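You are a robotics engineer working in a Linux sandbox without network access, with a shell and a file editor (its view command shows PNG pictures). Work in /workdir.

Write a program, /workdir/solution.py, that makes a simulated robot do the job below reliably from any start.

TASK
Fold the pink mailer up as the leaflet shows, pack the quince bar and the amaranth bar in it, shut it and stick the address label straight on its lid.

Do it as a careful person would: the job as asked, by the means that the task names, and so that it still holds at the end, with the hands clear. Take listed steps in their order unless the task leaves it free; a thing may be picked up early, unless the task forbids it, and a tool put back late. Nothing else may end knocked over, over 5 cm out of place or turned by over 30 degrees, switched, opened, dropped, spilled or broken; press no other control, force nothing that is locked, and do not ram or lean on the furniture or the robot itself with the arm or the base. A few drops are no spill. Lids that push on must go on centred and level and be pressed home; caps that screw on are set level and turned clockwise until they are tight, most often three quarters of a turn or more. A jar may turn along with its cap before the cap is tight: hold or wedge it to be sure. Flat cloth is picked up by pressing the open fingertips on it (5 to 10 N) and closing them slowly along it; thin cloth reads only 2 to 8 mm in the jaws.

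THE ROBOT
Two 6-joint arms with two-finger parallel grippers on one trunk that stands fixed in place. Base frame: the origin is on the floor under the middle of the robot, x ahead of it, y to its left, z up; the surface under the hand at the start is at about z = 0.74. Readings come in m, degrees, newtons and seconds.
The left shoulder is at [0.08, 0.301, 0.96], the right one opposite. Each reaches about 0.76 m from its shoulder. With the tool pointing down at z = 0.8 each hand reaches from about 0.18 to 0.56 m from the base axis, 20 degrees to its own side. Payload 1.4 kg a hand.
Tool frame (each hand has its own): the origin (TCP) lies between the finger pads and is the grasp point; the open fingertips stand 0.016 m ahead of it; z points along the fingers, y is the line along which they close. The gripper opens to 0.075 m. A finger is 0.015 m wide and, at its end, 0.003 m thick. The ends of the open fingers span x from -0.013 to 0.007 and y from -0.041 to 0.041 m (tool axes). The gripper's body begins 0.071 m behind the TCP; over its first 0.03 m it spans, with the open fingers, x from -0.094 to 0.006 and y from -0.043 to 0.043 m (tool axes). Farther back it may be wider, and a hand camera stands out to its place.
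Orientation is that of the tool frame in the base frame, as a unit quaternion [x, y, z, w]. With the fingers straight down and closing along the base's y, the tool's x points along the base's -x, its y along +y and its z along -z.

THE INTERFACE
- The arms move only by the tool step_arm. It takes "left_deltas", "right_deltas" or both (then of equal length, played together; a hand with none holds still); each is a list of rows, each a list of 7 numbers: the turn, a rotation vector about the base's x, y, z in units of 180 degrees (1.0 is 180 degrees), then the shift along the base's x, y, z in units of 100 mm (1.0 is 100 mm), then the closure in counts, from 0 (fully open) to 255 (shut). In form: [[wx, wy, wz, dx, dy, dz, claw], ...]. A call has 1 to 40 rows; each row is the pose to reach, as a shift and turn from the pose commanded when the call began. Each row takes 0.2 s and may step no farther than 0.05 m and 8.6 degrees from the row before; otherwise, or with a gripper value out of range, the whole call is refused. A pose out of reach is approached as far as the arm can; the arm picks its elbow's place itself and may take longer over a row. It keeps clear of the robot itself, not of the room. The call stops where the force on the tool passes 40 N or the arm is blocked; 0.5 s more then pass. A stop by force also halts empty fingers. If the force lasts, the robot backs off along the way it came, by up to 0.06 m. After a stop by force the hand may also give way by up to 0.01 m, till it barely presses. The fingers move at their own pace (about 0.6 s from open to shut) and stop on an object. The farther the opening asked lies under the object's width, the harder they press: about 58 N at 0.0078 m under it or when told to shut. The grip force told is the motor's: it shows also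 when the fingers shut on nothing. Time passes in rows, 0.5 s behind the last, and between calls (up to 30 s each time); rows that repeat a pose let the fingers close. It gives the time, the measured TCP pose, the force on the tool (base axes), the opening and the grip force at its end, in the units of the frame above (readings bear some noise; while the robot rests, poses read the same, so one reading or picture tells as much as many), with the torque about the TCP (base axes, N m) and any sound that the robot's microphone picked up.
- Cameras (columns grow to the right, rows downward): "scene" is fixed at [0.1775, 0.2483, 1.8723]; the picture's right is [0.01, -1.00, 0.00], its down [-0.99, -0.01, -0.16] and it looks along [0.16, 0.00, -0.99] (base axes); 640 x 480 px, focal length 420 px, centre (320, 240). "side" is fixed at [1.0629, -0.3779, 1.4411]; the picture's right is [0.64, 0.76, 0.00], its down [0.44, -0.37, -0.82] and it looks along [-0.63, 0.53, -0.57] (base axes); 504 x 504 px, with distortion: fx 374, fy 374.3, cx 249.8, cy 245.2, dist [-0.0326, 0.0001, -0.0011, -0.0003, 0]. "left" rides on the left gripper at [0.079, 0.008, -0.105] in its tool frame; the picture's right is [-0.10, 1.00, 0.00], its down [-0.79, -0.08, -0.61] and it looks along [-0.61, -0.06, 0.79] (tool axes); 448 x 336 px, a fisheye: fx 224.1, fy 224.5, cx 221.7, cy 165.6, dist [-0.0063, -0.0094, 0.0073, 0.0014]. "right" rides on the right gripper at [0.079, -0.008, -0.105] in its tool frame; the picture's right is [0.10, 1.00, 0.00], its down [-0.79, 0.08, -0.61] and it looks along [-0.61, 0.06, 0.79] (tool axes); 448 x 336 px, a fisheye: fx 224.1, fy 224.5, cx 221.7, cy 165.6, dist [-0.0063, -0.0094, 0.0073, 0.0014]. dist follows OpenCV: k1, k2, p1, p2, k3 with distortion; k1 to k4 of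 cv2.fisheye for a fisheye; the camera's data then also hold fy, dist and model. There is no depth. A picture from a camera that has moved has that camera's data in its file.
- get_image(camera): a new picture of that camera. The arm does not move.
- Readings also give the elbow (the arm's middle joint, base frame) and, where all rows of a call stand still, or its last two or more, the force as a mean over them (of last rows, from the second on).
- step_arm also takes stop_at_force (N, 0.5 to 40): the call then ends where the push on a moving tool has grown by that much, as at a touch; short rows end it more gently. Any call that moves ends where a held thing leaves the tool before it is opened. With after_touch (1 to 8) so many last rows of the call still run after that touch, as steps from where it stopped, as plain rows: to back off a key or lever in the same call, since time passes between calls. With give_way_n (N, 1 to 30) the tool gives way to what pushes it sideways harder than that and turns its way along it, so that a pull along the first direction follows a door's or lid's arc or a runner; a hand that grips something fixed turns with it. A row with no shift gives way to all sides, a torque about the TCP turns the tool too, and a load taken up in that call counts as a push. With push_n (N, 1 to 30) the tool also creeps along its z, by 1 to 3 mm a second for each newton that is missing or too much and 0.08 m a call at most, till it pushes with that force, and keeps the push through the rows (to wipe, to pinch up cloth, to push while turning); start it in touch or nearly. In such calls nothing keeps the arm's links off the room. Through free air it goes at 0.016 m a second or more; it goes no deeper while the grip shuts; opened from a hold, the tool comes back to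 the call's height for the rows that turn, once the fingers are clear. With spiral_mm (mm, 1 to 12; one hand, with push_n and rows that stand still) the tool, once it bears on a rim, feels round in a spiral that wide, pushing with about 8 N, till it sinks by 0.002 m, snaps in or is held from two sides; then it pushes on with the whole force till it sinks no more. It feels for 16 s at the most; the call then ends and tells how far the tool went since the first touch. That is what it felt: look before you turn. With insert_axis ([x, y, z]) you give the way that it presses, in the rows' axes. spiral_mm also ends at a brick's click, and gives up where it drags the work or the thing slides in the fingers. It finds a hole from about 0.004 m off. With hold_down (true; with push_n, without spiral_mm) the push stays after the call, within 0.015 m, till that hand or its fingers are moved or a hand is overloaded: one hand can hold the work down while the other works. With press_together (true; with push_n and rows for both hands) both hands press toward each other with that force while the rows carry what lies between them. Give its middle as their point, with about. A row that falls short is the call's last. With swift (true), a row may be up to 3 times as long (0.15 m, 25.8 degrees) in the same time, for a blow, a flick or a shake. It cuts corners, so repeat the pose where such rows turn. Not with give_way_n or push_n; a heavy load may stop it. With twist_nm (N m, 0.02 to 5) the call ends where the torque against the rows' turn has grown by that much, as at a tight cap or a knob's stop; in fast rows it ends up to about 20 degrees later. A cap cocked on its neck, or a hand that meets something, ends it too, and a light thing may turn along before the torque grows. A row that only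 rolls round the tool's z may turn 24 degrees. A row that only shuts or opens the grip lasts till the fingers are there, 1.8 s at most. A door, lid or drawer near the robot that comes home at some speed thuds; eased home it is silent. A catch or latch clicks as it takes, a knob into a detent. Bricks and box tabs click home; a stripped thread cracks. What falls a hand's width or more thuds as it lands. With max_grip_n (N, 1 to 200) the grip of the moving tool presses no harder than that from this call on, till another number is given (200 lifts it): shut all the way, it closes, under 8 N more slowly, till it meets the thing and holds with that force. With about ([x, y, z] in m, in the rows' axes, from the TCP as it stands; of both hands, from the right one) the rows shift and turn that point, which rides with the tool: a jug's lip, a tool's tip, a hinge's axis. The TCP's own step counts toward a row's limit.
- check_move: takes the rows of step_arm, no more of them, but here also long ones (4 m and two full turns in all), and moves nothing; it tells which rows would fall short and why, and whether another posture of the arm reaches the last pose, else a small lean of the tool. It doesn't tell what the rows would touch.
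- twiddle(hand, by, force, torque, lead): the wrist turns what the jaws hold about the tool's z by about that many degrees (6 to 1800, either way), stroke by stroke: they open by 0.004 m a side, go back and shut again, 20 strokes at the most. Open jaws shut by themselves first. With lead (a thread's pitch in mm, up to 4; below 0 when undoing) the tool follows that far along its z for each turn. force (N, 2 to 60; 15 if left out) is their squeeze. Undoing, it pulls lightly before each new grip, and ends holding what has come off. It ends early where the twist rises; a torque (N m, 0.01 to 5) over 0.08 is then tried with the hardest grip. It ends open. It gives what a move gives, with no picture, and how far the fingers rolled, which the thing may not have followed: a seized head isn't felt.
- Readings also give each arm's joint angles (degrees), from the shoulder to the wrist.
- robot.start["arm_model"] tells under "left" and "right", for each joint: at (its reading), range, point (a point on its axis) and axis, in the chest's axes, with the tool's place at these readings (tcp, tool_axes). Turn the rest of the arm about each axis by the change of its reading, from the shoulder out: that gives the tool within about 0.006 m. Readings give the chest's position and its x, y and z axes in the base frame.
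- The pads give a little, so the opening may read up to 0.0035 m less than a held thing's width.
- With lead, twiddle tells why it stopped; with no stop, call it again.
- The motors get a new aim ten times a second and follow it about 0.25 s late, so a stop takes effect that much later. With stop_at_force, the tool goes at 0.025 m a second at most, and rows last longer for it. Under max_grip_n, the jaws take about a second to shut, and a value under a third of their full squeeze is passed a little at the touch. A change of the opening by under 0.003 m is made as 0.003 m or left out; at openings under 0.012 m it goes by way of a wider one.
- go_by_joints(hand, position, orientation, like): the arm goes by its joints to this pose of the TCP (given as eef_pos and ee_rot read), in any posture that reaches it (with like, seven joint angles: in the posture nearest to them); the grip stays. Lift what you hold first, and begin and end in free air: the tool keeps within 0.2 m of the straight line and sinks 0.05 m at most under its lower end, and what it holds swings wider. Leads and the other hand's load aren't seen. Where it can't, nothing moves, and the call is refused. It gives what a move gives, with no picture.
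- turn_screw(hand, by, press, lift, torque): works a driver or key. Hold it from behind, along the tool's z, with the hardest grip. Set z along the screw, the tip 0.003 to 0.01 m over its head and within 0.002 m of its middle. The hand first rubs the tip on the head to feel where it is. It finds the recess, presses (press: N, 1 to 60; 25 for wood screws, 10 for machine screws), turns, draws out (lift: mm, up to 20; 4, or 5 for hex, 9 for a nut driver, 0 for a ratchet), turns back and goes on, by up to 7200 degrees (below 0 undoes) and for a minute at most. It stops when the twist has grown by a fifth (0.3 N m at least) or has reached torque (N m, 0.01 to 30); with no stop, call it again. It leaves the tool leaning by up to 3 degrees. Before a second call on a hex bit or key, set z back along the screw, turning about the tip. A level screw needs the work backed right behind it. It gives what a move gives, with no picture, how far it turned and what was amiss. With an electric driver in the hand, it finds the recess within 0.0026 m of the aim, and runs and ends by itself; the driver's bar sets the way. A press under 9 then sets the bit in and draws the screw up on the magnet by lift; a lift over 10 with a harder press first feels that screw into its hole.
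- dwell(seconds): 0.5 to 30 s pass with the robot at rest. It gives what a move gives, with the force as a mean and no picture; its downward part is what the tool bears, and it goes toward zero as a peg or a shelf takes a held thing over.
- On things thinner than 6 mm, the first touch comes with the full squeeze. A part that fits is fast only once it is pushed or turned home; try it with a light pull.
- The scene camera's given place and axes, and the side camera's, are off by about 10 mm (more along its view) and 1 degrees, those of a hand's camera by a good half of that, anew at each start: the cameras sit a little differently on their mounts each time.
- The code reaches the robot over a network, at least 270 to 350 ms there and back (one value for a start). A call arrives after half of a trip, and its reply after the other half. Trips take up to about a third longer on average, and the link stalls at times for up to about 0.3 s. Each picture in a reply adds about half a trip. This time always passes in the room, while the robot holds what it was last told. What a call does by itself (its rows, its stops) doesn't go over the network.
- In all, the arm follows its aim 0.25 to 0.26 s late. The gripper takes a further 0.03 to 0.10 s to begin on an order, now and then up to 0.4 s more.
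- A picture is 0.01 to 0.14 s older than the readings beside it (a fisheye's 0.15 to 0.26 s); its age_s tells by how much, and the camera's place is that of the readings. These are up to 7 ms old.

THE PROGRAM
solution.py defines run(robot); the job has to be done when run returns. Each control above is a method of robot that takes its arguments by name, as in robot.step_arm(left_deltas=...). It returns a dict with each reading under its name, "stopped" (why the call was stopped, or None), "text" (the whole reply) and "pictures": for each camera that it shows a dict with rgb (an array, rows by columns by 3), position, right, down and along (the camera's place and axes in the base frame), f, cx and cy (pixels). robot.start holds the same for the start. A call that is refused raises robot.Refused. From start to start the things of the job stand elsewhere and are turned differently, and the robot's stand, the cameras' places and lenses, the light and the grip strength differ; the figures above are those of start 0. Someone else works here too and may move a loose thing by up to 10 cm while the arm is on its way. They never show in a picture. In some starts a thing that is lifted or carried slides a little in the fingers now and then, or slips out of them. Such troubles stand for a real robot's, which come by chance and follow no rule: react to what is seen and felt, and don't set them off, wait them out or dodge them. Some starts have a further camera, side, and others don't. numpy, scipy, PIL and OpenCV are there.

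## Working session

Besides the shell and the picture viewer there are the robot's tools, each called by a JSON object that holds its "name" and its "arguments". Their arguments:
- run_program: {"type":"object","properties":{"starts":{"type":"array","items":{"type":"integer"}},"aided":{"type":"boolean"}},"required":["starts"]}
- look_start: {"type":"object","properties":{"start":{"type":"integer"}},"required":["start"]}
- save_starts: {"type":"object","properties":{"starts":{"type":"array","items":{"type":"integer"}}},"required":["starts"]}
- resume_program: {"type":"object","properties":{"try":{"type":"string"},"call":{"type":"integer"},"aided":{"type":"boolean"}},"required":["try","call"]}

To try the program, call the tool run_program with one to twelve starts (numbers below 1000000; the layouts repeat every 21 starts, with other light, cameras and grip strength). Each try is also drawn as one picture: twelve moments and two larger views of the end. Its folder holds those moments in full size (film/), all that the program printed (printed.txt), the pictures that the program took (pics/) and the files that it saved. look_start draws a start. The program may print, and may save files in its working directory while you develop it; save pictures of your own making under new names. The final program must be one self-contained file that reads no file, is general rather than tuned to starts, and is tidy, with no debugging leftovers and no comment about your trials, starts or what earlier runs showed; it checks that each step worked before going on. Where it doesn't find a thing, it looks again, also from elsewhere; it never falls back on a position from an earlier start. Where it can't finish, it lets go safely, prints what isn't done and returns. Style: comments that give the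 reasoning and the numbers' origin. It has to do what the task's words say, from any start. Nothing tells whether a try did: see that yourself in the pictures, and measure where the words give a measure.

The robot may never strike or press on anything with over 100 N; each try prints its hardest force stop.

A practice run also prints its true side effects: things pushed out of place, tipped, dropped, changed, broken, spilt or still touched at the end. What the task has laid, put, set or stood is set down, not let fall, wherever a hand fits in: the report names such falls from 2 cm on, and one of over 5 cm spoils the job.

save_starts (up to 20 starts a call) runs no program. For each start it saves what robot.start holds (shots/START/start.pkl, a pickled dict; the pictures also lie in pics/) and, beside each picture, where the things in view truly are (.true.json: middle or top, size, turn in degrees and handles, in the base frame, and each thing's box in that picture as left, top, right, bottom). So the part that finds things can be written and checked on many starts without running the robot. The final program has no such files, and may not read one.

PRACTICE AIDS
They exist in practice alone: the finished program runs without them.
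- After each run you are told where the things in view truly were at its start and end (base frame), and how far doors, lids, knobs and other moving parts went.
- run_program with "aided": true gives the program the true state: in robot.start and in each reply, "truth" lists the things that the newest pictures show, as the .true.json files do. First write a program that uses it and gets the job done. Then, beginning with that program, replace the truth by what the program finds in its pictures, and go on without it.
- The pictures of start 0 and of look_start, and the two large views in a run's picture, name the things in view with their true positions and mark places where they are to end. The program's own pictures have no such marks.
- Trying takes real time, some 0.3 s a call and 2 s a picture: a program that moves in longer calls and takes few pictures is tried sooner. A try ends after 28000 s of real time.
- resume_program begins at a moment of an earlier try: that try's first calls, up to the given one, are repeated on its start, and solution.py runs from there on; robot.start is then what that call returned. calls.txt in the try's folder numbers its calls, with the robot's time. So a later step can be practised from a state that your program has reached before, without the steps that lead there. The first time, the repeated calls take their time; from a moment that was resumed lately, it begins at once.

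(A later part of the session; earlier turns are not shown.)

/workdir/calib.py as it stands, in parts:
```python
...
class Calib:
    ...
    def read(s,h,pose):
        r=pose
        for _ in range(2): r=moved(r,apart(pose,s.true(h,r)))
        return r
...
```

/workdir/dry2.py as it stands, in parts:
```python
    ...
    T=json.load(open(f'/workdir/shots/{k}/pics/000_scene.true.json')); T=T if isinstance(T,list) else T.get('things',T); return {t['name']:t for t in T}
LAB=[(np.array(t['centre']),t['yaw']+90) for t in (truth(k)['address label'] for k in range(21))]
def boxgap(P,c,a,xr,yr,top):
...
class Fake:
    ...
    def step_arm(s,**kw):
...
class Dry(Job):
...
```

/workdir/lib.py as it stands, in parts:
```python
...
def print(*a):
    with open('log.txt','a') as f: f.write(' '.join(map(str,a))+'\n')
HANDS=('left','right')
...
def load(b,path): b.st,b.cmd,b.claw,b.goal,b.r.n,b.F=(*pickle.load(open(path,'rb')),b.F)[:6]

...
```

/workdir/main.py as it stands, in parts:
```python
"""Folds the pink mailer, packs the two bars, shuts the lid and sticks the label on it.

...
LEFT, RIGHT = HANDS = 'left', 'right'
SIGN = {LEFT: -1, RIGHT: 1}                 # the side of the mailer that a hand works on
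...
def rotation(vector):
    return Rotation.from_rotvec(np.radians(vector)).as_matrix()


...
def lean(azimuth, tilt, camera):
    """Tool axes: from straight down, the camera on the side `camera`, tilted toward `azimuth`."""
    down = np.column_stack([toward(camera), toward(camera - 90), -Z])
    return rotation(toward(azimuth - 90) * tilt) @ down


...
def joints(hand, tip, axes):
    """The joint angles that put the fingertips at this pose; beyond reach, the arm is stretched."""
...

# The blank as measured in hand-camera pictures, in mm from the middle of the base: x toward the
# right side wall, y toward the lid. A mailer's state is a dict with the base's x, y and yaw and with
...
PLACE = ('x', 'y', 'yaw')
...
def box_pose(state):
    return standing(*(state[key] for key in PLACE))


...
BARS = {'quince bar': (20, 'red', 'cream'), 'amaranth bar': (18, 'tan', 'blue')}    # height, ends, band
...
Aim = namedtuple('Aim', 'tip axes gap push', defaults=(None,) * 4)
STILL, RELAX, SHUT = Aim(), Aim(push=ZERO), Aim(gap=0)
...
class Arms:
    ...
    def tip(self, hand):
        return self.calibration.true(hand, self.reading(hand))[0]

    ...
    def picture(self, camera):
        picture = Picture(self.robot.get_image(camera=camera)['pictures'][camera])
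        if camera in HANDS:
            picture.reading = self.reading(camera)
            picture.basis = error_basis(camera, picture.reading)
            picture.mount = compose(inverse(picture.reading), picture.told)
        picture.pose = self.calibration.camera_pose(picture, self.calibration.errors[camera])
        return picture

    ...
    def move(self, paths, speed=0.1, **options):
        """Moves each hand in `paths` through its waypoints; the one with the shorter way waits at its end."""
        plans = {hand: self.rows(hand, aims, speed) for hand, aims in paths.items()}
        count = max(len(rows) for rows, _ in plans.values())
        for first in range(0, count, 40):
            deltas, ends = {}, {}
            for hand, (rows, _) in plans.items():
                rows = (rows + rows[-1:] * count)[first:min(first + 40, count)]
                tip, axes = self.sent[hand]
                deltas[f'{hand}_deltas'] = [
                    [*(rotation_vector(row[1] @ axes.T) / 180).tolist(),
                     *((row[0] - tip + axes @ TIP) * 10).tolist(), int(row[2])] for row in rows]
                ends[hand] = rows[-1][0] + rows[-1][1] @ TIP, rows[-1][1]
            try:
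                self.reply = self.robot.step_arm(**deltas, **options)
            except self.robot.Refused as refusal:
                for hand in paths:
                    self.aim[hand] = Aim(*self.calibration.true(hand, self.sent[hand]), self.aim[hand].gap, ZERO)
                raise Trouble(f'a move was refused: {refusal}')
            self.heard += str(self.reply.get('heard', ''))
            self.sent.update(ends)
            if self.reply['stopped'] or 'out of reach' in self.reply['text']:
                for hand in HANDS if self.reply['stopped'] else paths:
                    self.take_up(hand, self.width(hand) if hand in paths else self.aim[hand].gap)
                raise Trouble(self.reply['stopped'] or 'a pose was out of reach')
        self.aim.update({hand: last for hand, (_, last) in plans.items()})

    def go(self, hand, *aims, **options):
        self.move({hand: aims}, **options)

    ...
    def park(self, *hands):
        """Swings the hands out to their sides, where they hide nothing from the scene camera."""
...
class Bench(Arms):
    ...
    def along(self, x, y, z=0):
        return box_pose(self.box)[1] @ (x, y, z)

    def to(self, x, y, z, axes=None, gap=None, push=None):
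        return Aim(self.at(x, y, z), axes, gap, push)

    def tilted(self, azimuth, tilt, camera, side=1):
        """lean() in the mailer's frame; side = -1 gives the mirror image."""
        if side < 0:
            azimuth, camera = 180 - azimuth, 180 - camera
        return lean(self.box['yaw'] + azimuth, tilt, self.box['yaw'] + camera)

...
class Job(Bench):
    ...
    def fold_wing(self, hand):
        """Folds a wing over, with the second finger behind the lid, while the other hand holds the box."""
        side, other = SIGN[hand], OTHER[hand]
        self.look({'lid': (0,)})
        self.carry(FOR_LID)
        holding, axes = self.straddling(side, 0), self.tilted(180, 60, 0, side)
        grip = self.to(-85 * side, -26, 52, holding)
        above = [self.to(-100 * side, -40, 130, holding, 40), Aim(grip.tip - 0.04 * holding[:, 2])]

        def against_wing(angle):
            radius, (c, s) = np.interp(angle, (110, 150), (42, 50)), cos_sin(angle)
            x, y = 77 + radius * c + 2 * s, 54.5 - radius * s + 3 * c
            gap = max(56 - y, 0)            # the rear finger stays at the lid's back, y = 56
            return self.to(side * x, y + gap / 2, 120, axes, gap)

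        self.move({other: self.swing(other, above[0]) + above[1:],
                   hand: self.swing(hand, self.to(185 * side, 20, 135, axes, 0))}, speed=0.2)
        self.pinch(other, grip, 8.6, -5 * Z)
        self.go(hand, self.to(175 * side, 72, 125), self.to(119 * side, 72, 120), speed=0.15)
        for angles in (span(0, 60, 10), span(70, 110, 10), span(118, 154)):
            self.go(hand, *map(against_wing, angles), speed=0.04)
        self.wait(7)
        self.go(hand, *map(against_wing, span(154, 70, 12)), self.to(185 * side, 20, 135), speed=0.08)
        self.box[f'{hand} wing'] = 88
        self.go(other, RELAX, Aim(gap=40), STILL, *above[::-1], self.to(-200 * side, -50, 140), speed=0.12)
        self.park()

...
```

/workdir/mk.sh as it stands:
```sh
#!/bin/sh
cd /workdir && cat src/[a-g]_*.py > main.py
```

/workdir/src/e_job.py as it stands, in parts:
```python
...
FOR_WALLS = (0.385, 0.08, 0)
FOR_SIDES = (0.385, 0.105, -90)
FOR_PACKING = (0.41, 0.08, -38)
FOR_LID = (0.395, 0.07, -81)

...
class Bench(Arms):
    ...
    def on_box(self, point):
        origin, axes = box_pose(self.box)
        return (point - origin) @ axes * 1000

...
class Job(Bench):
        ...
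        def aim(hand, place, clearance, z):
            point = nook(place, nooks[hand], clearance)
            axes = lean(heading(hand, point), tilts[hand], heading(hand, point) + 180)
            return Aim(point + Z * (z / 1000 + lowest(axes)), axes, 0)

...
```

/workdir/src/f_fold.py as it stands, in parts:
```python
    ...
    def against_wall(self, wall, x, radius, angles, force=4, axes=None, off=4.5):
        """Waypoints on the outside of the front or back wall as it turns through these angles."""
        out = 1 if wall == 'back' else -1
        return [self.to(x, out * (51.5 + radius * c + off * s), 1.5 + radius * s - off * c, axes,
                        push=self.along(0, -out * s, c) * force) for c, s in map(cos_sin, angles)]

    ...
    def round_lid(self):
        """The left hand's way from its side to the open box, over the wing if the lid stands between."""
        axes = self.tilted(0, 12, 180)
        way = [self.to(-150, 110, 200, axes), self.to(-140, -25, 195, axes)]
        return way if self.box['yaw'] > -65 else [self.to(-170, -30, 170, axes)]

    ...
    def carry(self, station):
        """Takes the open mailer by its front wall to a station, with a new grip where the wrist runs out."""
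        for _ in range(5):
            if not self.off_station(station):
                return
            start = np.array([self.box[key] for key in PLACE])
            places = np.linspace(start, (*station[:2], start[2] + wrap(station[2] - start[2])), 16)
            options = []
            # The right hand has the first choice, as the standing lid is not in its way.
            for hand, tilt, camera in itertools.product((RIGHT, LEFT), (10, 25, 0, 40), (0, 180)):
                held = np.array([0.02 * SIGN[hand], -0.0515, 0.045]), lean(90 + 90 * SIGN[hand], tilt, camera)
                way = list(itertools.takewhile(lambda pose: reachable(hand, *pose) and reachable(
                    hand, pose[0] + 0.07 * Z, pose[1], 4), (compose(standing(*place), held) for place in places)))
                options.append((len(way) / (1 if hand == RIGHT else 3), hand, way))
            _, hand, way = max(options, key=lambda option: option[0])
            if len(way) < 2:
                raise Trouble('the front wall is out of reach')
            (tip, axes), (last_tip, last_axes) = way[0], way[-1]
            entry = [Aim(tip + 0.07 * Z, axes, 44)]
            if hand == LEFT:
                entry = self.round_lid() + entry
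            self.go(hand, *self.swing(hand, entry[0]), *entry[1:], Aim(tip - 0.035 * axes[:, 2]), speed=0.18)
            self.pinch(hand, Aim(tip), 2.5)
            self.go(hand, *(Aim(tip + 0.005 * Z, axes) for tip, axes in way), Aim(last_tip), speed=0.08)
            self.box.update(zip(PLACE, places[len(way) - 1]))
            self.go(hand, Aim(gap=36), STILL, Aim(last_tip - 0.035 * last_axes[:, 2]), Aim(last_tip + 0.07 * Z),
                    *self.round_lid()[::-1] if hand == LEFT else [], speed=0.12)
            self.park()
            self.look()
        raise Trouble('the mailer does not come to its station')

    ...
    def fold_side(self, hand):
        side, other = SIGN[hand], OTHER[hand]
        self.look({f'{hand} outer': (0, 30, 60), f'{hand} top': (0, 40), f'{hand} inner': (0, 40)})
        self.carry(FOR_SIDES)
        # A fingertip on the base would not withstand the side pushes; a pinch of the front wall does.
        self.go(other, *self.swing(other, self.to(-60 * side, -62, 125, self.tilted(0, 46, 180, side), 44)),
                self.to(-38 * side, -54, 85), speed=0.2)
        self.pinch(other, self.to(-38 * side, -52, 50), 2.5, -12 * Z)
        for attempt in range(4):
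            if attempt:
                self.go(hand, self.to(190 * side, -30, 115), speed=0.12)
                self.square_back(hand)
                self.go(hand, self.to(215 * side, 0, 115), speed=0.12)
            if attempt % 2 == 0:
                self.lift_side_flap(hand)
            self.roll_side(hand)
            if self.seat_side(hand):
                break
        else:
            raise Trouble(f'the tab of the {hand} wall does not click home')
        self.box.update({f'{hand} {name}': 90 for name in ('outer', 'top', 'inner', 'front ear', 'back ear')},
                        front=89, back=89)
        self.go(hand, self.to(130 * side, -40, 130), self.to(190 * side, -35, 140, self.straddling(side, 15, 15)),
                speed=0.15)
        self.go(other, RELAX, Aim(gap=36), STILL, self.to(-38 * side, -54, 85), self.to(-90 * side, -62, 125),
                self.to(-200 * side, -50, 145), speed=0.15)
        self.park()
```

```bash
cd /workdir && python - <<'E'
p='src/f_fold.py'; s=open(p).read()
s=s.replace("""itertools.product((RIGHT, LEFT), (10, 25, 0, 40), (0, 180)):
                held = np.array([0.02 * SIGN[hand], -0.0515, 0.045]), lean(90 + 90 * SIGN[hand], tilt, camera)
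""","""itertools.product((RIGHT, LEFT), (10, -10, 25, -25, 40), (0, 180)):
                # Leaning back by 3 degrees keeps the wrist off the tuck flap.
                held = (np.array([0.02 * SIGN[hand], -0.0515, 0.048]),
                        rotation(3 * X) @ lean(90 + 90 * SIGN[hand], tilt, camera))
""")
s=s.replace("""self.go(other, RELAX, Aim(gap=36), STILL, self.to(-38 * side, -54, 85), self.to(-90 * side, -62, 125),
                self.to(-200 * side, -50, 145), speed=0.15)""","""self.go(other, RELAX, Aim(gap=36), STILL, self.to(-38 * side, -54, 85), self.to(-90 * side, -62, 125),
                self.to(-180 * side, -50, 140, self.tilted(0, 20, 180, side)), speed=0.15)""")
open(p,'w').write(s)
p='src/g_finish.py'; s=open(p).read()
s=s.replace("self.to(-100 * side, -40, 130, holding, 40)","self.to(-100 * side, -32, 125, holding, 40)")
open(p,'w').write(s)
E
./mk.sh; for d in "0 0 0" ; do echo $d; python dry2.py $d 2>&1 | grep -vE "shut_lid|square_b|turn_in|pin:" | cut -c1-220; done; sed -n 1424,1428p main.py
```

```text
0 0 0
  raise_front:1212 {'l lid': (-1, 34)} 35
  raise_front:1220 {'l lid': (-1, 2)} 22
  carry:1127 {'r wingL': (0, 10)} 11
  fold_ears:1288 {'r front': (-1, 0)} 16
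  carry:1125 {'r tuck': (0, 26)} 34
  carry:1127 {'r tuck': (-1, 16)} 17
  pack:1401 {'l lid': (3, 2)} 9
  pack:1401 {'l lid': (3, 2)} 8
  fold_wing:1426 {'l slab': (170, 25)} 26
  fold_wing:1431 {'r tuck': (-1, 4)} 6
  fold_wing:1433 {'r tuck': (-1, 0)} 15
  pinch:1098 {'r wingR': (2, 4)} 9
  fold_wing:1431 {'l tuck': (-1, 4)} 6
  fold_wing:1433 {'l tuck': (-1, 0)} 15
  fold_wing:1435 {'r wingR': (2, 2)} 15
time 810.2999999999994
            return self.to(side * x, y + gap / 2, 120, axes, gap)

        self.move({other: self.swing(other, above[0]) + above[1:],
                   hand: self.swing(hand, self.to(185 * side, 20, 135, axes, 0))}, speed=0.2)
        self.pinch(other, grip, 8.6, -5 * Z)
```

```bash
cd /workdir && sed -i 's/FOR_LID = (0.395, 0.07, -81)/FOR_LID = (0.4, 0.07, -81)/' src/e_job.py && ./mk.sh && cat > tmp/c2.py <<'E'
import sys; sys.path.insert(0,'/workdir')
from dry2 import *
r=Fake(); j=Dry(r); j.park(); j.box=dict(zip(PLACE,FOR_SIDES),front=89,back=89)
o=j.pinch
def p(h,a,*k): print(h,j.on_box(j.aim[h].tip).round(),(box_pose(j.box)[1].T@j.aim[h].axes).round(2).T.tolist(),joints(h,*j.aim[h][:2]).round()); o(h,a,*k); r.thick=2.5
j.pinch=lambda h,a,thickness: (print(h,j.on_box(j.aim[h].tip).round(),(box_pose(j.box)[1].T@j.aim[h].axes).round(2).T.tolist(),joints(h,*j.aim[h][:2]).round()), o(h,a,thickness))
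j.carry(FOR_PACKING); j.carry(FOR_LID); j.box=dict(zip(PLACE,FOR_WALLS),front=78,back=78); j.carry(FOR_SIDES)
E
python tmp/c2.py
```

```text
  carry:1125 {'r tuck': (1, 26)} 35
right [ 26. -53.  82.] [[0.98, 0.01, -0.17], [0.0, -1.0, -0.05], [-0.17, 0.05, -0.98]] [ 56.  47.  70.  53.   3. -34.]
  carry:1127 {'r tuck': (-1, 16)} 17
right [ 26. -53.  82.] [[0.98, 0.01, -0.17], [0.0, -1.0, -0.05], [-0.17, 0.05, -0.98]] [ 45.  46.  72.  60.  10. -97.]
right [ 14. -53.  82.] [[-0.98, 0.01, -0.17], [0.0, 1.0, 0.05], [0.17, 0.05, -0.98]] [42. 48. 69. 54. -4. 42.]
  carry:1127 {'r wingL': (3, 10)} 11
right [ 26. -53.  82.] [[0.98, 0.01, -0.17], [0.0, -1.0, -0.05], [-0.17, 0.05, -0.98]] [ 51.  42.  78.  54.   9. -75.]
```

```bash
cd /workdir && python - <<'E'
p='src/f_fold.py'; s=open(p).read()
s=s.replace("""            entry = [Aim(tip + 0.07 * Z, axes, 44)]
""","""            entry = [Aim(tip + self.along(0.03 * SIGN[hand], -0.04, 0.06), axes, 44)]
""").replace("""Aim(last_tip - 0.035 * last_axes[:, 2]), Aim(last_tip + 0.07 * Z),
                    *self.round_lid()""","""Aim(last_tip - 0.035 * last_axes[:, 2]),
                    Aim(last_tip + self.along(0.03 * SIGN[hand], -0.04, 0.06)),
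                    *self.round_lid()""")
open(p,'w').write(s)
E
./mk.sh; python tmp/c2.py | cut -c1-60
cat > solution.py <<'E'
"""development wrapper"""
import sys, os, pickle, inspect, importlib, time, traceback
sys.path.insert(0,'/workdir')
import numpy as np, cv2
import main as M; importlib.reload(M)
import dev; importlib.reload(dev)
def run(robot): dev.run(robot)
E
cat > dev.py <<'E'
"""logging around main.py: dev.log, pictures, job states for resume"""
import sys, os, pickle, inspect, time, traceback, json, glob
import numpy as np, cv2, main as M
from main import *
CFG=json.load(open('/workdir/cfg.json'))
NAMES={'front wall':'front','back wall':'back','lid':'lid','tuck flap':'tuck'}
for h in HANDS: NAMES.update({f'{h} outer wall':f'{h} outer',f'{h} wall top':f'{h} top',f'{h} inner wall':f'{h} inner',f'{h} front ear':f'{h} front ear',f'{h} back ear':f'{h} back ear',f'{h} lid wing':f'{h} wing'})
SHORT=lambda n: ''.join(w[0] for w in n.split()).upper() if ' ' in n else n
def where():
    return [(f.function,f.lineno) for f in inspect.stack(0) if f.filename.endswith('main.py') and f.function not in ('move','go','picture','wait','attempt','run','<lambda>','<listcomp>','<genexpr>')]
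class Spy:
    def __init__(s,r):
        s.r=r; s.Refused=r.Refused; s.start=r.start; s.n=CFG.get('call',0); s.log=open('dev.log','w'); s.T={}; s.shown={}; s.t=r.start['time']; s.take(r.start); s.job=None
    def say(s,*a): print(*a,file=s.log,flush=True)
    def take(s,d):
        s.t=d.get('time',s.t)
        for t in d.get('truth') or []:
            n=t['name']
            if n=='pink mailer': s.T['box']=(round(t['centre'][0]*1000),round(t['centre'][1]*1000),round(t['yaw']))+((f"tilt{t['tilt']}",) if t.get('tilt') else ())
            elif n[12:] in NAMES: s.T[NAMES[n[12:]]]=round(t['now'])
            elif n in BARS or n=='address label': s.T[n.split()[0] if n in BARS else 'label']=tuple(round(c*1000) for c in t['centre'])+(round(t['yaw']),)+((f"tilt{t['tilt']}",) if t.get('tilt') else ())
    def changes(s):
        out=[]
        for k,v in s.T.items():
            o=s.shown.get(k)
            big=o is None or (abs(v-o)>2 if not isinstance(v,tuple) else len(v)!=len(o) or any(abs(a-b)>1 if not isinstance(a,str) else a!=b for a,b in zip(v,o)))
            if big:
                if not(o is None and v==0): out.append(f'{SHORT(k)}={v}'.replace(' ',''))
                s.shown[k]=v
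        return ' '.join(out)
    def __getattr__(s,name):
        def call(**kw):
            w=where(); tag='<'.join(f'{a}:{b}' if i==0 else a for i,(a,b) in enumerate(w[:2]))
            try: d=getattr(s.r,name)(**kw)
            except s.Refused as e: s.say('REFUSED',tag,e); raise
            s.n+=1; s.take(d); x=[]
            if name=='step_arm':
                for h in HANDS:
                    if h+'_deltas' in kw:
                        j=s.job; old=j.reply; j.reply=d; p=j.tip(h); j.reply=old
                        x.append(h[0].upper()+str(np.round(j.on_box(p) if j.box else p*1000).astype(int).tolist()).replace(' ','')+f"w{d[h+'_width']*1000:.0f}f{np.linalg.norm(d[h+'_wrist_force']):.0f}")
            elif name=='get_image': x.append(kw['camera'])
            if d.get('stopped'): x.append('STOP '+str(d['stopped']))
            if d.get('heard'): x.append('HEARD '+str(d['heard']))
            if 'out of reach' in d['text']: x.append('REACH')
            s.say(s.n,f'{s.t:.0f}s',tag,*x,s.changes())
            if name=='get_image' and CFG.get('keep',True): s.last=d['pictures'][kw['camera']]
            return d
        return call
class Dev(Job):
    def look(s,guesses=None,**k):
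        super().look(guesses,**k); r=s.robot; T=r.T
        r.say('   look',{SHORT(k):round(v*1000) if k in 'xy' else round(v) for k,v in s.box.items() if k in PLACE or k in (guesses or {})},'true',T.get('box'),{SHORT(k):T.get(k) for k in guesses or {}})
    def calibrate(s,n):
        super().calibrate(n); r=s.robot
        r.say('   calibrated',[round(s.box[k]*m,1) for k,m in zip(PLACE,(1000,1000,1))],'true',r.T.get('box'),'views',len(s.calibration.views),{k:np.round(v,1).tolist() for k,v in s.calibration.errors.items()})
    def search(s,what,*a):
        f=super().search(what,*a); s.robot.say('   found',what,np.round(np.multiply(f,(1000,1000,1,100))).tolist()); return f
    def back_off(s):
        s.robot.say('   BACK OFF'); super().back_off()
    def attempt(s,name,step,tries=4):
        r=s.robot
        if s.skip and not name.startswith(s.skip): return True
        if s.until: return False
        s.skip=None
        st={k:v for k,v in s.__dict__.items() if k not in ('robot','reply','skip','until')}
        pickle.dump(st,open(f'state_{r.n}.pkl','wb')); r.say(f'== {name} (call {r.n})'); t=time.process_time()
        def logged():
            try: step()
            except Trouble as e: r.say('   TROUBLE',e,where()[:1],traceback.extract_tb(e.__traceback__)[-1].lineno); raise
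        ok=super().attempt(name,logged,CFG.get('tries',tries))
        s.until=bool(CFG.get('until')) and name.startswith(CFG['until'])
        return ok
def run(robot):
    spy=Spy(robot)
    def make(r):
        j=Dev(spy); spy.job=j; j.skip=CFG.get('step'); j.until=False
        if CFG.get('try'):
            j.__dict__.update(pickle.load(open(glob.glob(f"/workdir/runs/{CFG['try']}*")[0]+f"/state_{CFG['call']}.pkl",'rb')))
        return j
    M.Job=make
    try: M.run(spy)
    except Exception: spy.say(traceback.format_exc()); raise
    finally: M.Job=Job
E
echo '{"until":"bring the blank","tries":2}' > cfg.json; ls runs/073_start2; head -5 runs/073_start2/calls.txt | cut -c1-200; grep -n "heard" lib.py | head -3
```

```text
right [ 26. -53.  82.] [[0.98, 0.01, -0.17], [0.0, -1.0, -0.
  carry:1127 {'r tuck': (-1, 16)} 17
right [ 26. -53.  82.] [[0.98, 0.01, -0.17], [0.0, -1.0, -0.
right [ 14. -53.  82.] [[-0.98, 0.01, -0.17], [0.0, 1.0, 0.0
  carry:1127 {'r wingL': (3, 10)} 11
right [ 26. -53.  82.] [[0.98, 0.01, -0.17], [0.0, -1.0, -0.
190.state
192.state
193.state
194.state
196.state
200.state
202.state
203.state
204.state
206.state
207.state
209.state
210.state
211.state
212.state
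213.state
214.state
215.state
216.state
217.state
219.state
220.state
221.state
222.state
223.state
224.state
226.state
227.state
228.state
229.state
230.state
232.state
239.state
241.state
243.state
246.state
248.state
250.state
257.state
L.pkl
L.png
calls.txt
data.pkl
film
film.png
log.txt
p0.pkl
p0.png
p1.pkl
p1.png
p2.pkl
p2.png
p3.pkl
p3.png
p4.pkl
p4.png
p5.pkl
p5.png
p6.pkl
p6.png
pics
printed.txt
solution.py
1 3.0 s step_arm
2 7.4 s step_arm
3 8.9 s step_arm
4 12.3 s step_arm
5 16.2 s step_arm
35:            s.heard=getattr(s,'heard','')+str(s.last.get('heard',''))
36:            odd=[k+': '+str(v) for k,v in s.last.items() if not k.startswith(('left_','right_','chest')) and 'joints allow' not in k and not k.startswith('stop') and k not in ('stopped','text','time','truth','pictures','heard')]
```

{"name": "run_program", "arguments": {"starts": [0,4], "aided": true}}

```text
start 0: the program ran to its end; ended at 107 s after 44 calls; force stops 0; side effects: none; picture: runs/074_start0/film.png
truly, at the start (base frame, m): pink mailer middle [0.494, 0.119, 0.741], turned 63.0 degrees; quince bar middle [0.501, 0.56, 0.75], turned 117.0 degrees; pink mailer inside top [0.49, 0.121, 0.743], turned 63.0 degrees; amaranth bar middle [0.365, 0.464, 0.749], turned -1.0 degrees; address label middle [0.411, -0.248, 0.815], turned -89.0 degrees; pink mailer left back ear middle [0.37, 0.062, 0.741], turned to 0.0 degrees (shut 90.0, open 0.0); pink mailer right lid wing middle [0.39, 0.287, 0.741], turned to 0.0 degrees (shut 90.0, open 0.0); pink mailer left lid wing middle [0.297, 0.105, 0.741], turned to 0.0 degrees (shut 90.0, open 0.0); pink mailer left inner wall middle [0.404, -0.055, 0.741], turned to -0.0 degrees (shut 90.0, open 0.0); pink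 mailer left wall top middle [0.421, -0.023, 0.741], turned to -0.0 degrees (shut 90.0, open 0.0); pink mailer tuck flap middle [0.271, 0.233, 0.741], turned to -0.0 degrees (shut 90.0, open 0.0); pink mailer lid middle [0.343, 0.197, 0.741], turned to -0.0 degrees (shut 90.0, open 0.0); pink mailer left outer wall middle [0.438, 0.01, 0.741], turned to -0.0 degrees (shut 90.0, open 0.0); pink mailer right back ear middle [0.468, 0.254, 0.741], turned to 0.0 degrees (shut 90.0, open 0.0); pink mailer back wall middle [0.417, 0.158, 0.741], turned to -0.0 degrees (shut 90.0, open 0.0); pink mailer left front ear middle [0.519, -0.015, 0.741], turned to -0.0 degrees (shut 90.0, open 0.0)
truly, at the end (base frame, m): pink mailer middle [0.415, 0.051, 0.742], turned 24.0 degrees; quince bar middle [0.501, 0.56, 0.75], turned 117.0 degrees; pink mailer inside top [0.413, 0.055, 0.743], turned 24.0 degrees; amaranth bar middle [0.365, 0.464, 0.749], turned -1.0 degrees; address label middle [0.411, -0.248, 0.815], turned -89.0 degrees; pink mailer tuck flap middle [0.312, 0.279, 0.742], turned to 0.0 degrees (shut 90.0, open 0.0); label feeder middle [0.454, -0.247, 0.777], turned -89.0 degrees; pink mailer lid middle [0.345, 0.206, 0.742], turned to -0.0 degrees (shut 90.0, open 0.0)
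truly, parts that move: pink mailer left back ear turns from 90 (shut) to 0 (open) degrees: 0 at the start, 0 to 0 on the way, 0 at the end; pink mailer right lid wing turns from 90 (shut) to 0 (open) degrees: 0 at the start, 0 to 0 on the way, 0 at the end; pink mailer left lid wing turns from 90 (shut) to 0 (open) degrees: 0 at the start, 0 to 0 on the way, 0 at the end; pink mailer left inner wall turns from 90 (shut) to 0 (open) degrees: -0 at the start, -0 to 0.2 on the way, 0.1 at the end; pink mailer left wall top turns from 90 (shut) to 0 (open) degrees: -0 at the start, -0.2 to -0 on the way, -0.1 at the end; pink mailer tuck flap turns from 90 (shut) to 0 (open) degrees: -0 at the start, -0 to -0 on the way, 0 at the end; pink mailer lid turns from 90 (shut) to 0 (open) degrees: -0 at the start, -0 to -0 on the way, -0 at the end; pink mailer left outer wall turns from 90 (shut) to 0 (open) degrees: -0 at the start, -0 to -0 on the way, 0 at the end
Trouble while trying to bring the blank within reach: a pose was out of reach
Trouble while trying to bring the blank within reach: a pose was out of reach
Not done: bring the blank within reach; start the folds; raise the back wall; raise the front wall; fold the ears; fold the left side wall; fold the right side wall; pack the quince bar; pack the amaranth bar; fold the right wing; fold the left wing; shut the lid; stick the label on

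start 4: the program ran to its end; ended at 153 s after 68 calls; force stops 0; side effects: none; picture: runs/074_start4/film.png
truly, at the start (base frame, m): pink mailer middle [0.437, 0.025, 0.741], turned 142.0 degrees; quince bar middle [0.43, 0.295, 0.75], turned -56.0 degrees; pink mailer inside top [0.434, 0.022, 0.743], turned 142.0 degrees; amaranth bar middle [0.327, 0.413, 0.749], turned 65.0 degrees; address label middle [0.48, -0.339, 0.815], turned -63.0 degrees; pink mailer right front ear middle [0.403, 0.158, 0.741], turned to -0.0 degrees (shut 90.0, open 0.0); pink mailer right lid wing middle [0.253, -0.046, 0.741], turned to 0.0 degrees (shut 90.0, open 0.0); pink mailer right inner wall middle [0.281, 0.145, 0.741], turned to -0.0 degrees (shut 90.0, open 0.0); pink mailer right wall top middle [0.31, 0.123, 0.741], turned to -0.0 degrees (shut 90.0, open 0.0); pink mailer right outer wall middle [0.34, 0.1, 0.741], turned to -0.0 degrees (shut 90.0, open 0.0); pink mailer right back ear middle [0.3, 0.025, 0.741], turned to 0.0 degrees (shut 90.0, open 0.0); pink mailer lid middle [0.333, -0.109, 0.741], turned to -0.0 degrees (shut 90.0, open 0.0); pink mailer tuck flap middle [0.284, -0.172, 0.741], turned to -0.0 degrees (shut 90.0, open 0.0); pink mailer back wall middle [0.385, -0.042, 0.741], turned to -0.0 degrees (shut 90.0, open 0.0); pink mailer front wall middle [0.489, 0.093, 0.741], turned to 0.0 degrees (shut 90.0, open 0.0); pink mailer left lid wing middle [0.415, -0.171, 0.741], turned to 0.0 degrees (shut 90.0, open 0.0)
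truly, at the end (base frame, m): pink mailer middle [0.288, 0.049, 0.741], turned 149.0 degrees; quince bar middle [0.376, 0.447, 0.75], turned 3.0 degrees; pink mailer inside top [0.286, 0.045, 0.743], turned 149.0 degrees; amaranth bar middle [0.494, 0.472, 0.749], turned 10.0 degrees; address label middle [0.48, -0.339, 0.815], turned -63.0 degrees; pink mailer right front ear middle [0.24, 0.176, 0.742], turned to 0.0 degrees (shut 90.0, open 0.0); pink mailer tuck flap middle [0.158, -0.165, 0.741], turned to -0.0 degrees (shut 90.0, open 0.0); label feeder middle [0.518, -0.319, 0.777], turned -63.0 degrees
truly, parts that move: pink mailer right front ear turns from 90 (shut) to 0 (open) degrees: -0 at the start, -0 to -0 on the way, 0 at the end; pink mailer right lid wing turns from 90 (shut) to 0 (open) degrees: 0 at the start, 0 to 0 on the way, 0 at the end; pink mailer right inner wall turns from 90 (shut) to 0 (open) degrees: -0 at the start, -0 to -0 on the way, -0 at the end; pink mailer right wall top turns from 90 (shut) to 0 (open) degrees: -0 at the start, -0 to -0 on the way, 0 at the end; pink mailer right outer wall turns from 90 (shut) to 0 (open) degrees: -0 at the start, -0.8 to -0 on the way, -0.8 at the end; pink mailer right back ear turns from 90 (shut) to 0 (open) degrees: 0 at the start, 0 to 0.1 on the way, 0.1 at the end; pink mailer lid turns from 90 (shut) to 0 (open) degrees: -0 at the start, -0 to -0 on the way, -0 at the end; pink mailer tuck flap turns from 90 (shut) to 0 (open) degrees: -0 at the start, -0 to -0 on the way, -0 at the end
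Trouble while trying to set the bars aside: stopped in row 11 (left hand): the held thing left the tool; the commanded pose is now the measured one
Trouble while trying to bring the blank within reach: a pose was out of reach
Trouble while trying to bring the blank within reach: the hands cannot get round the blank
Not done: bring the blank within reach; start the folds; raise the back wall; raise the front wall; fold the ears; fold the left side wall; fold the right side wall; pack the quince bar; pack the amaranth bar; fold the right wing; fold the left wing; shut the lid; stick the label on
```

```bash
cd /workdir && cut -c1-330 runs/074_start0/dev.log | grep -v " get_image\|^[0-9]* [0-9]*s calibrate\|park"; echo; cut -c1-200 runs/074_start4/dev.log | grep -v "^[0-9]* [0-9]*s calibrate\|park"
```

```text
== find the blank (call 0)
2 4s search:793<survey scene 
   found the blank [492.0, 128.0, 63.0, 99.0]
   calibrated [np.float64(482.2), np.float64(123.9), np.float64(62.8)] true (494, 119, 63) views 9 {'scene': [7.9, -9.4, -23.3, 0.1, 0.6, 0.2], 'left': [1.1, -0.7, -0.5, 1.9, -2.0, 5.0, 0.0, 0.3, 0.3, 0.1, 4.8, -2.2, -5.3, -0.3, -0.2, 0.3], 'right': [-0.6, 0.2, -1.4, 3.4, 1.2, 3.6, 0.0, 0.3, 0.2, 0.3, -7.3, 2.2, 11.5, -0.0, 0.1,
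== set the bars aside (call 24)
25 54s search:793<find_bar scene 
   found the quince bar [489.0, 560.0, -64.0, 94.0]
26 54s search:793<find_bar scene 
   found the amaranth bar [355.0, 465.0, -0.0, 70.0]
27 54s search:793<find_bar scene 
   found the quince bar [489.0, 560.0, -64.0, 94.0]
28 54s search:793<find_bar scene 
   found the amaranth bar [355.0, 465.0, -0.0, 70.0]
== bring the blank within reach (call 28)
29 54s look:809<bring_blank scene 
   look {'x': 482, 'y': 124, 'yaw': 63} true (494, 119, 63) {}
30 67s bring_blank:1045 L[149,71,9]w0f2 R[-149,-101,100]w0f20 REACH 
   TROUBLE a pose was out of reach [] 701
   BACK OFF
31 68s back_off:867 L[150,71,9]w12f2 R[-149,-101,100]w12f15 
32 71s back_off:874 L[149,71,151]w12f4 
33 73s back_off:874 R[-258,-133,105]w12f9 
35 77s look:809<bring_blank scene 
   look {'x': 482, 'y': 124, 'yaw': 63} true (494, 119, 63) {}
36 85s bring_blank:1045 L[151,72,8]w0f3 R[-174,-53,10]w0f12 
37 87s bring_blank:1048 L[151,72,-1]w0f7 R[-169,-56,4]w0f7 
38 93s bring_blank:1049 L[54,-6,-1]w0f7 R[-231,131,6]w0f11 box=(422,56,25)
39 95s bring_blank:1050 L[73,-15,13]w0f8 R[-250,143,20]w0f4 box=(415,51,24)
40 96s bring_blank:1051 L[75,-26,48]w0f18 R[-250,143,81]w0f4 REACH 
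   TROUBLE a pose was out of reach [] 701
   BACK OFF
41 98s back_off:867 L[77,-27,56]w12f13 R[-250,143,81]w12f2 
42 100s back_off:874 L[165,34,63]w12f8 
43 102s back_off:874 R[-337,100,145]w12f6 

== find the blank (call 0)
2 4s search:793<survey scene 
   found the blank [438.0, 14.0, 142.0, 98.0]
   calibrated [np.float64(442.3), np.float64(31.6), np.float64(143.1)] true (437, 25, 142) views 9 {'scene': [17.0, 11.8, -4.3, 0.2, 0.4, 0.9], 'left': [0.9, -0.5, -1.5, -0.1, 0.5, -0.1, 0.0, 0.3, 0.3
== set the bars aside (call 24)
25 55s search:793<find_bar scene 
   found the quince bar [431.0, 297.0, -54.0, 96.0]
26 55s search:793<find_bar scene 
   found the amaranth bar [328.0, 414.0, 65.0, 78.0]
27 55s search:793<find_bar scene 
   found the amaranth bar [328.0, 414.0, 65.0, 78.0]
28 55s search:793<find_bar scene 
   found the quince bar [430.0, 296.0, -54.0, 95.0]
29 61s take_bar:947<set_aside L[321,-237,87]w75f1 
30 61s take_bar:948<set_aside left 
31 64s take_bar:957<set_aside L[326,-240,6]w75f2 
32 68s take_bar:958<set_aside L[326,-240,7]w45f1 
33 70s set_aside:984<clear_table L[326,-240,38]w45f5 amaranth=(326,415,781,65)
34 73s set_aside:985<clear_table L[232,-387,15]w45f1 amaranth=(493,473,760,10,'tilt1')
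35 77s set_aside:986<clear_table L[231,-386,84]w66f1 amaranth=(494,472,749,10)
37 80s search:793<find_bar scene 
   found the amaranth bar [492.0, 472.0, 9.0, 71.0]
38 80s search:793<find_bar scene 
   found the quince bar [431.0, 297.0, -54.0, 96.0]
39 80s search:793<find_bar scene 
   found the amaranth bar [492.0, 472.0, 9.0, 71.0]
40 87s take_bar:947<set_aside L[168,-206,87]w75f2 
41 87s take_bar:948<set_aside left 
42 90s take_bar:957<set_aside L[172,-210,7]w75f1 
43 94s take_bar:958<set_aside L[172,-211,6]w46f2 
44 96s set_aside:984<clear_table L[173,-210,36]w46f3 quince=(428,295,780,-56)
45 101s set_aside:985<clear_table L[329,-303,22]w18f5 STOP stopped in row 11 (left hand): the held thing left the tool; the commanded pose is now the measured one quince=(376,449,750,1)
   TROUBLE stopped in row 11 (left hand): the held thing left the tool; the commanded pose is now the measured one [] 701
   BACK OFF
46 103s back_off:867 L[329,-305,23]w30f1 R[-173,612,219]w75f3 quince=(376,447,750,3)
47 106s back_off:874 L[342,-295,145]w30f1 
48 107s back_off:874 R[-173,612,219]w75f1 
50 109s search:793<find_bar scene 
   found the quince bar [376.0, 444.0, 6.0, 95.0]
51 109s search:793<find_bar scene 
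   found the amaranth bar [492.0, 472.0, 9.0, 71.0]
52 109s search:793<find_bar scene 
   found the amaranth bar [492.0, 472.0, 9.0, 71.0]
53 109s search:793<find_bar scene 
   found the quince bar [376.0, 444.0, 6.0, 95.0]
== bring the blank within reach (call 53)
54 109s look:809<bring_blank scene 
   look {'x': 442, 'y': 32, 'yaw': 143} true (437, 25, 142) {}
55 121s bring_blank:1045 L[150,-71,7]w0f1 R[-149,71,10]w0f8 
56 123s bring_blank:1048 L[151,-70,2]w0f20 R[-149,71,-1]w0f3 
57 132s bring_blank:1049 L[39,-171,0]w0f14 R[100,83,4]w0f10 box=(327,32,146)
58 134s bring_blank:1049 L[18,-160,1]w0f10 R[119,83,4]w0f10 box=(313,41,147)
59 136s bring_blank:1050 L[-36,-171,13]w0f2 R[153,105,16]w0f3 box=(288,49,149)
60 137s bring_blank:1051 L[-36,-171,55]w0f4 R[153,106,76]w0f4 REACH 
   TROUBLE a pose was out of reach [] 701
   BACK OFF
61 139s back_off:867 L[-36,-171,55]w12f2 R[153,104,77]w12f2 
62 141s back_off:874 L[25,-250,53]w12f11 
63 143s back_off:874 R[94,185,75]w12f3 
65 148s look:809<bring_blank scene 
   look {'x': 294, 'y': 53, 'yaw': 149} true (288, 49, 149) {}
   TROUBLE the hands cannot get round the blank [] 1029
   BACK OFF
66 150s back_off:867 L[332,-377,209]w24f3 R[-225,562,210]w24f0 
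67 151s back_off:874 L[332,-377,209]w24f3 
68 153s back_off:874 R[-225,562,210]w24f1 
```

View /workdir/runs/074_start4/film.png

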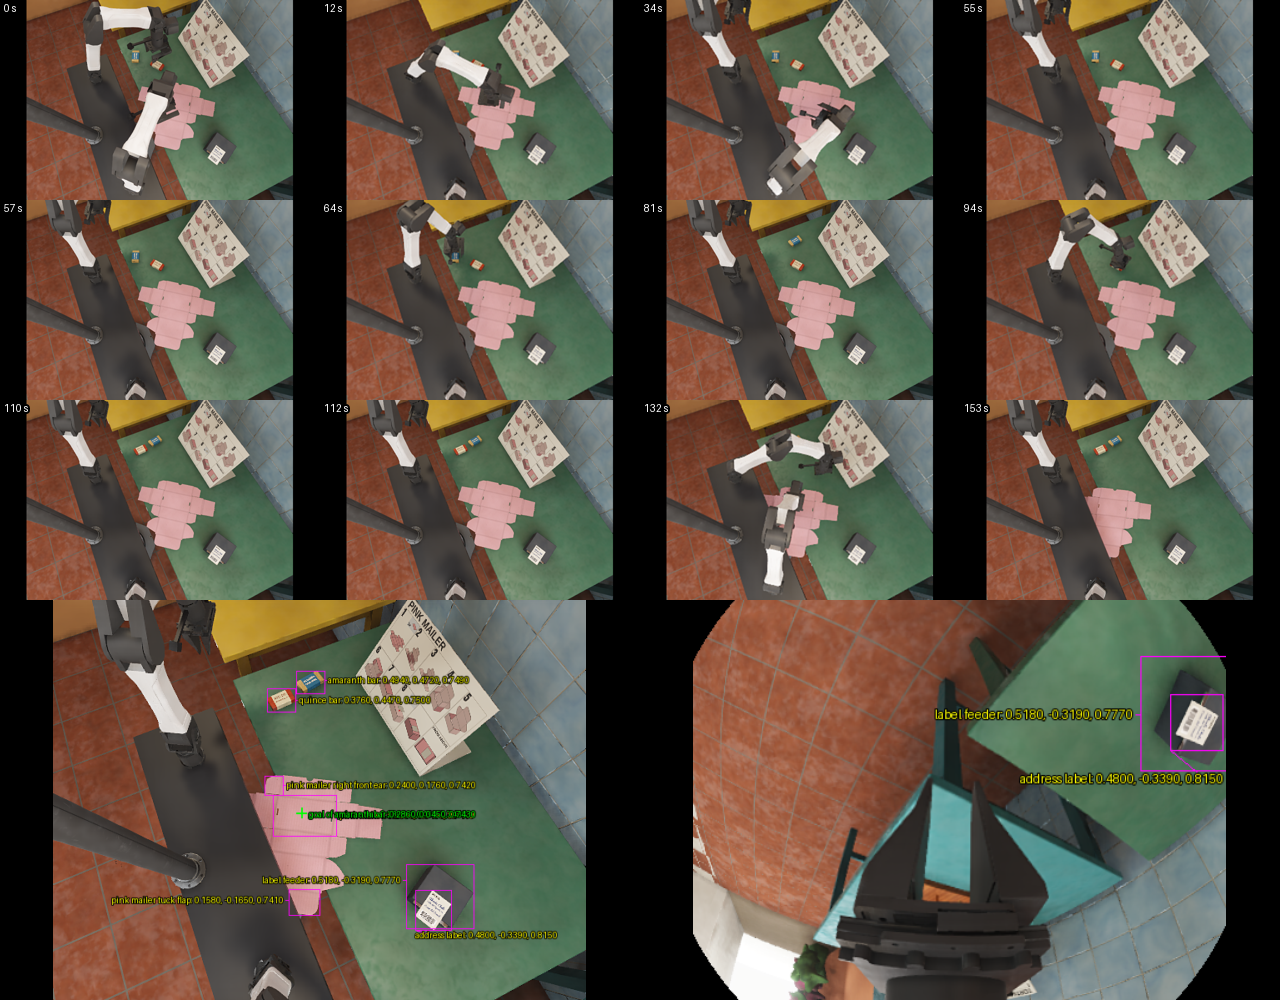

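```bash
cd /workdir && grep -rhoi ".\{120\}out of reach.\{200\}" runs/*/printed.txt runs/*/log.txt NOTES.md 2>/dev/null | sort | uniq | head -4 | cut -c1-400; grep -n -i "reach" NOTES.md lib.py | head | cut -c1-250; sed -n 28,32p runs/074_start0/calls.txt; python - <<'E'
import pickle,glob
print(glob.glob('/workdir/runs/074_start0/*')[:30])
E
```

```text
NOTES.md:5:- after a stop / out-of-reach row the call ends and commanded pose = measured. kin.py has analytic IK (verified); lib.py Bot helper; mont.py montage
lib.py:38:            if s.last['stopped'] or 'out of reach' in s.last['text']:
lib.py:135:def fit_state(views,st,free,reaches=(12,8,5,3,3),sd=None):
lib.py:140:    for reach in reaches:
lib.py:143:            nm,loc,n,u=silhouette(pic,pose,S(x)); d=find_edges(pic,u,n,reach); ok=~np.isnan(d)
lib.py:145:        f=lambda x:np.concatenate([((project(pic,world_points(S(x),nm,loc),pose)-tg)*n).sum(1) for pic,pose,nm,loc,n,tg in obs]+[(x-x0)/sd*reach/6])
lib.py:146:        x,r,H=gauss_newton(f,x,reach/6,2)
lib.py:151:def relook(b,free=('x','y','yaw'),name=None,reaches=(12,8,5,3,3)):
lib.py:152:    pic=b.pic('scene',name); st,n,res=fit_state([(pic,b.C.camera('scene',pic))],b.st,free,reaches); b.st=st
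28 58.0 s get_image
29 58.7 s get_image
30 66.6 s step_arm
31 68.3 s step_arm
32 70.9 s step_arm
['/workdir/runs/074_start0/film', '/workdir/runs/074_start0/calls.txt', '/workdir/runs/074_start0/solution.py', '/workdir/runs/074_start0/state_28.pkl', '/workdir/runs/074_start0/state_0.pkl', '/workdir/runs/074_start0/dev.log', '/workdir/runs/074_start0/printed.txt', '/workdir/runs/074_start0/pics', '/workdir/runs/074_start0/film.png', '/workdir/runs/074_start0/state_24.pkl']
```

```bash
cd /workdir && cp solution.py wrapper.py && cat > solution.py <<'E'
import numpy as np
def run(robot):
    def show(t,d): print(t,np.round(d['left_eef_pos'],4),np.round(d['right_eef_pos'],4),d['stopped'],[l[:420] for l in d['text'].split('\n') if not l.startswith(('left_','right_','chest','time'))])
    z=[0,0,0,0,0,0,0]
    show('s',robot.start|{'stopped':None,'text':''})
    show('a',robot.step_arm(left_deltas=[[0,0,0,0,.1*k,0,0] for k in range(1,13)],right_deltas=[[0,0,0,.3*k,0,0,0] for k in range(1,13)]))
    show('b',robot.step_arm(left_deltas=[z]*3,right_deltas=[z]*3))
    show('c',robot.step_arm(left_deltas=[z]*5,right_deltas=[[0,0,0,-.2*k,0,0,0] for k in range(1,6)]))
    show('d',robot.go_by_joints(hand='right',position=[.3,-.3,.93],orientation=[0,1,0,0]))
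    show('e',robot.step_arm(right_deltas=[[0,0,0,0,0,-.2*k,0] for k in range(1,4)]))
E
```

```text
(no output)
```

{"name": "run_program", "arguments": {"starts": [0], "aided": true}}

```text
start 0: the program ran to its end; ended at 8 s after 5 calls; force stops 0; side effects: none; picture: runs/075_start0/film.png
truly, at the start (base frame, m): pink mailer middle [0.494, 0.119, 0.741], turned 63.0 degrees; quince bar middle [0.501, 0.56, 0.75], turned 117.0 degrees; pink mailer inside top [0.49, 0.121, 0.743], turned 63.0 degrees; amaranth bar middle [0.365, 0.464, 0.749], turned -1.0 degrees; address label middle [0.411, -0.248, 0.815], turned -89.0 degrees; pink mailer left back ear middle [0.37, 0.062, 0.741], turned to 0.0 degrees (shut 90.0, open 0.0); pink mailer right lid wing middle [0.39, 0.287, 0.741], turned to 0.0 degrees (shut 90.0, open 0.0); pink mailer left lid wing middle [0.297, 0.105, 0.741], turned to 0.0 degrees (shut 90.0, open 0.0); pink mailer left inner wall middle [0.404, -0.055, 0.741], turned to -0.0 degrees (shut 90.0, open 0.0); pink mailer left wall top middle [0.421, -0.023, 0.741], turned to -0.0 degrees (shut 90.0, open 0.0); pink mailer tuck flap middle [0.271, 0.233, 0.741], turned to -0.0 degrees (shut 90.0, open 0.0); pink mailer lid middle [0.343, 0.197, 0.741], turned to -0.0 degrees (shut 90.0, open 0.0); pink mailer left outer wall middle [0.438, 0.01, 0.741], turned to -0.0 degrees (shut 90.0, open 0.0); pink mailer right back ear middle [0.468, 0.254, 0.741], turned to 0.0 degrees (shut 90.0, open 0.0); pink mailer back wall middle [0.417, 0.158, 0.741], turned to -0.0 degrees (shut 90.0, open 0.0); pink mailer left front ear middle [0.519, -0.015, 0.741], turned to -0.0 degrees (shut 90.0, open 0.0)
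truly, at the end (base frame, m): pink mailer middle [0.494, 0.119, 0.741], turned 63.0 degrees; quince bar middle [0.501, 0.56, 0.75], turned 117.0 degrees; pink mailer inside top [0.49, 0.121, 0.743], turned 63.0 degrees; amaranth bar middle [0.365, 0.464, 0.749], turned -1.0 degrees; address label middle [0.411, -0.248, 0.815], turned -89.0 degrees; label feeder middle [0.454, -0.247, 0.777], turned -89.0 degrees; pink mailer right lid wing middle [0.39, 0.287, 0.741], turned to 0.0 degrees (shut 90.0, open 0.0); pink mailer tuck flap middle [0.271, 0.233, 0.741], turned to -0.0 degrees (shut 90.0, open 0.0); pink mailer lid middle [0.343, 0.197, 0.741], turned to -0.0 degrees (shut 90.0, open 0.0); pink mailer right back ear middle [0.468, 0.254, 0.741], turned to 0.0 degrees (shut 90.0, open 0.0); pink mailer left inner wall middle [0.404, -0.055, 0.741], turned to -0.0 degrees (shut 90.0, open 0.0); pink mailer back wall middle [0.417, 0.158, 0.741], turned to -0.0 degrees (shut 90.0, open 0.0); pink mailer left wall top middle [0.421, -0.023, 0.741], turned to -0.0 degrees (shut 90.0, open 0.0); pink mailer left lid wing middle [0.297, 0.105, 0.741], turned to 0.0 degrees (shut 90.0, open 0.0); pink mailer right outer wall middle [0.549, 0.229, 0.741], turned to -0.0 degrees (shut 90.0, open 0.0); pink mailer right wall top middle [0.566, 0.262, 0.741], turned to -0.0 degrees (shut 90.0, open 0.0)
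truly, parts that move: pink mailer left back ear turns from 90 (shut) to 0 (open) degrees: 0 at the start, 0 to 0 on the way, 0 at the end; pink mailer right lid wing turns from 90 (shut) to 0 (open) degrees: 0 at the start, 0 to 0 on the way, 0 at the end; pink mailer left lid wing turns from 90 (shut) to 0 (open) degrees: 0 at the start, 0 to 0 on the way, 0 at the end; pink mailer left inner wall turns from 90 (shut) to 0 (open) degrees: -0 at the start, -0 to -0 on the way, -0 at the end; pink mailer left wall top turns from 90 (shut) to 0 (open) degrees: -0 at the start, -0 to -0 on the way, -0 at the end; pink mailer tuck flap turns from 90 (shut) to 0 (open) degrees: -0 at the start, -0 to -0 on the way, -0 at the end; pink mailer lid turns from 90 (shut) to 0 (open) degrees: -0 at the start, -0 to -0 on the way, -0 at the end; pink mailer left outer wall turns from 90 (shut) to 0 (open) degrees: -0 at the start, -0 to -0 on the way, -0 at the end
s [0.3237 0.3194 0.9797] [ 0.2725 -0.0145  0.9558] None ['']
a [0.3239 0.3593 0.979 ] [ 0.3868 -0.0077  0.9538] None ['right hand out of reach, approached as far as the arm can: row 4 (row 4: joint 4 at its end (1 is at the shoulder); short by 0.016 m and 0.0 degrees)', "left joints allow a turn about the tool's z of: [110.0, -130.0]", "right joints allow a turn about the tool's z of: [80.0, 0.0]"]
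b [0.3238 0.3593 0.979 ] [ 0.387  -0.0077  0.9539] None ["left joints allow a turn about the tool's z of: [110.0, -130.0]", "right joints allow a turn about the tool's z of: [80.0, 0.0]"]
c [0.3238 0.3593 0.979 ] [ 0.2764 -0.015   0.954 ] None ["left joints allow a turn about the tool's z of: [110.0, -130.0]", "right joints allow a turn about the tool's z of: [70.0, -170.0]"]
d [0.3239 0.3592 0.979 ] [ 0.3006 -0.3011  0.9299] None []
e [0.3239 0.3593 0.979 ] [ 0.3004 -0.3019  0.8703] None ["right joints allow a turn about the tool's z of: [120.0, -120.0]"]
```

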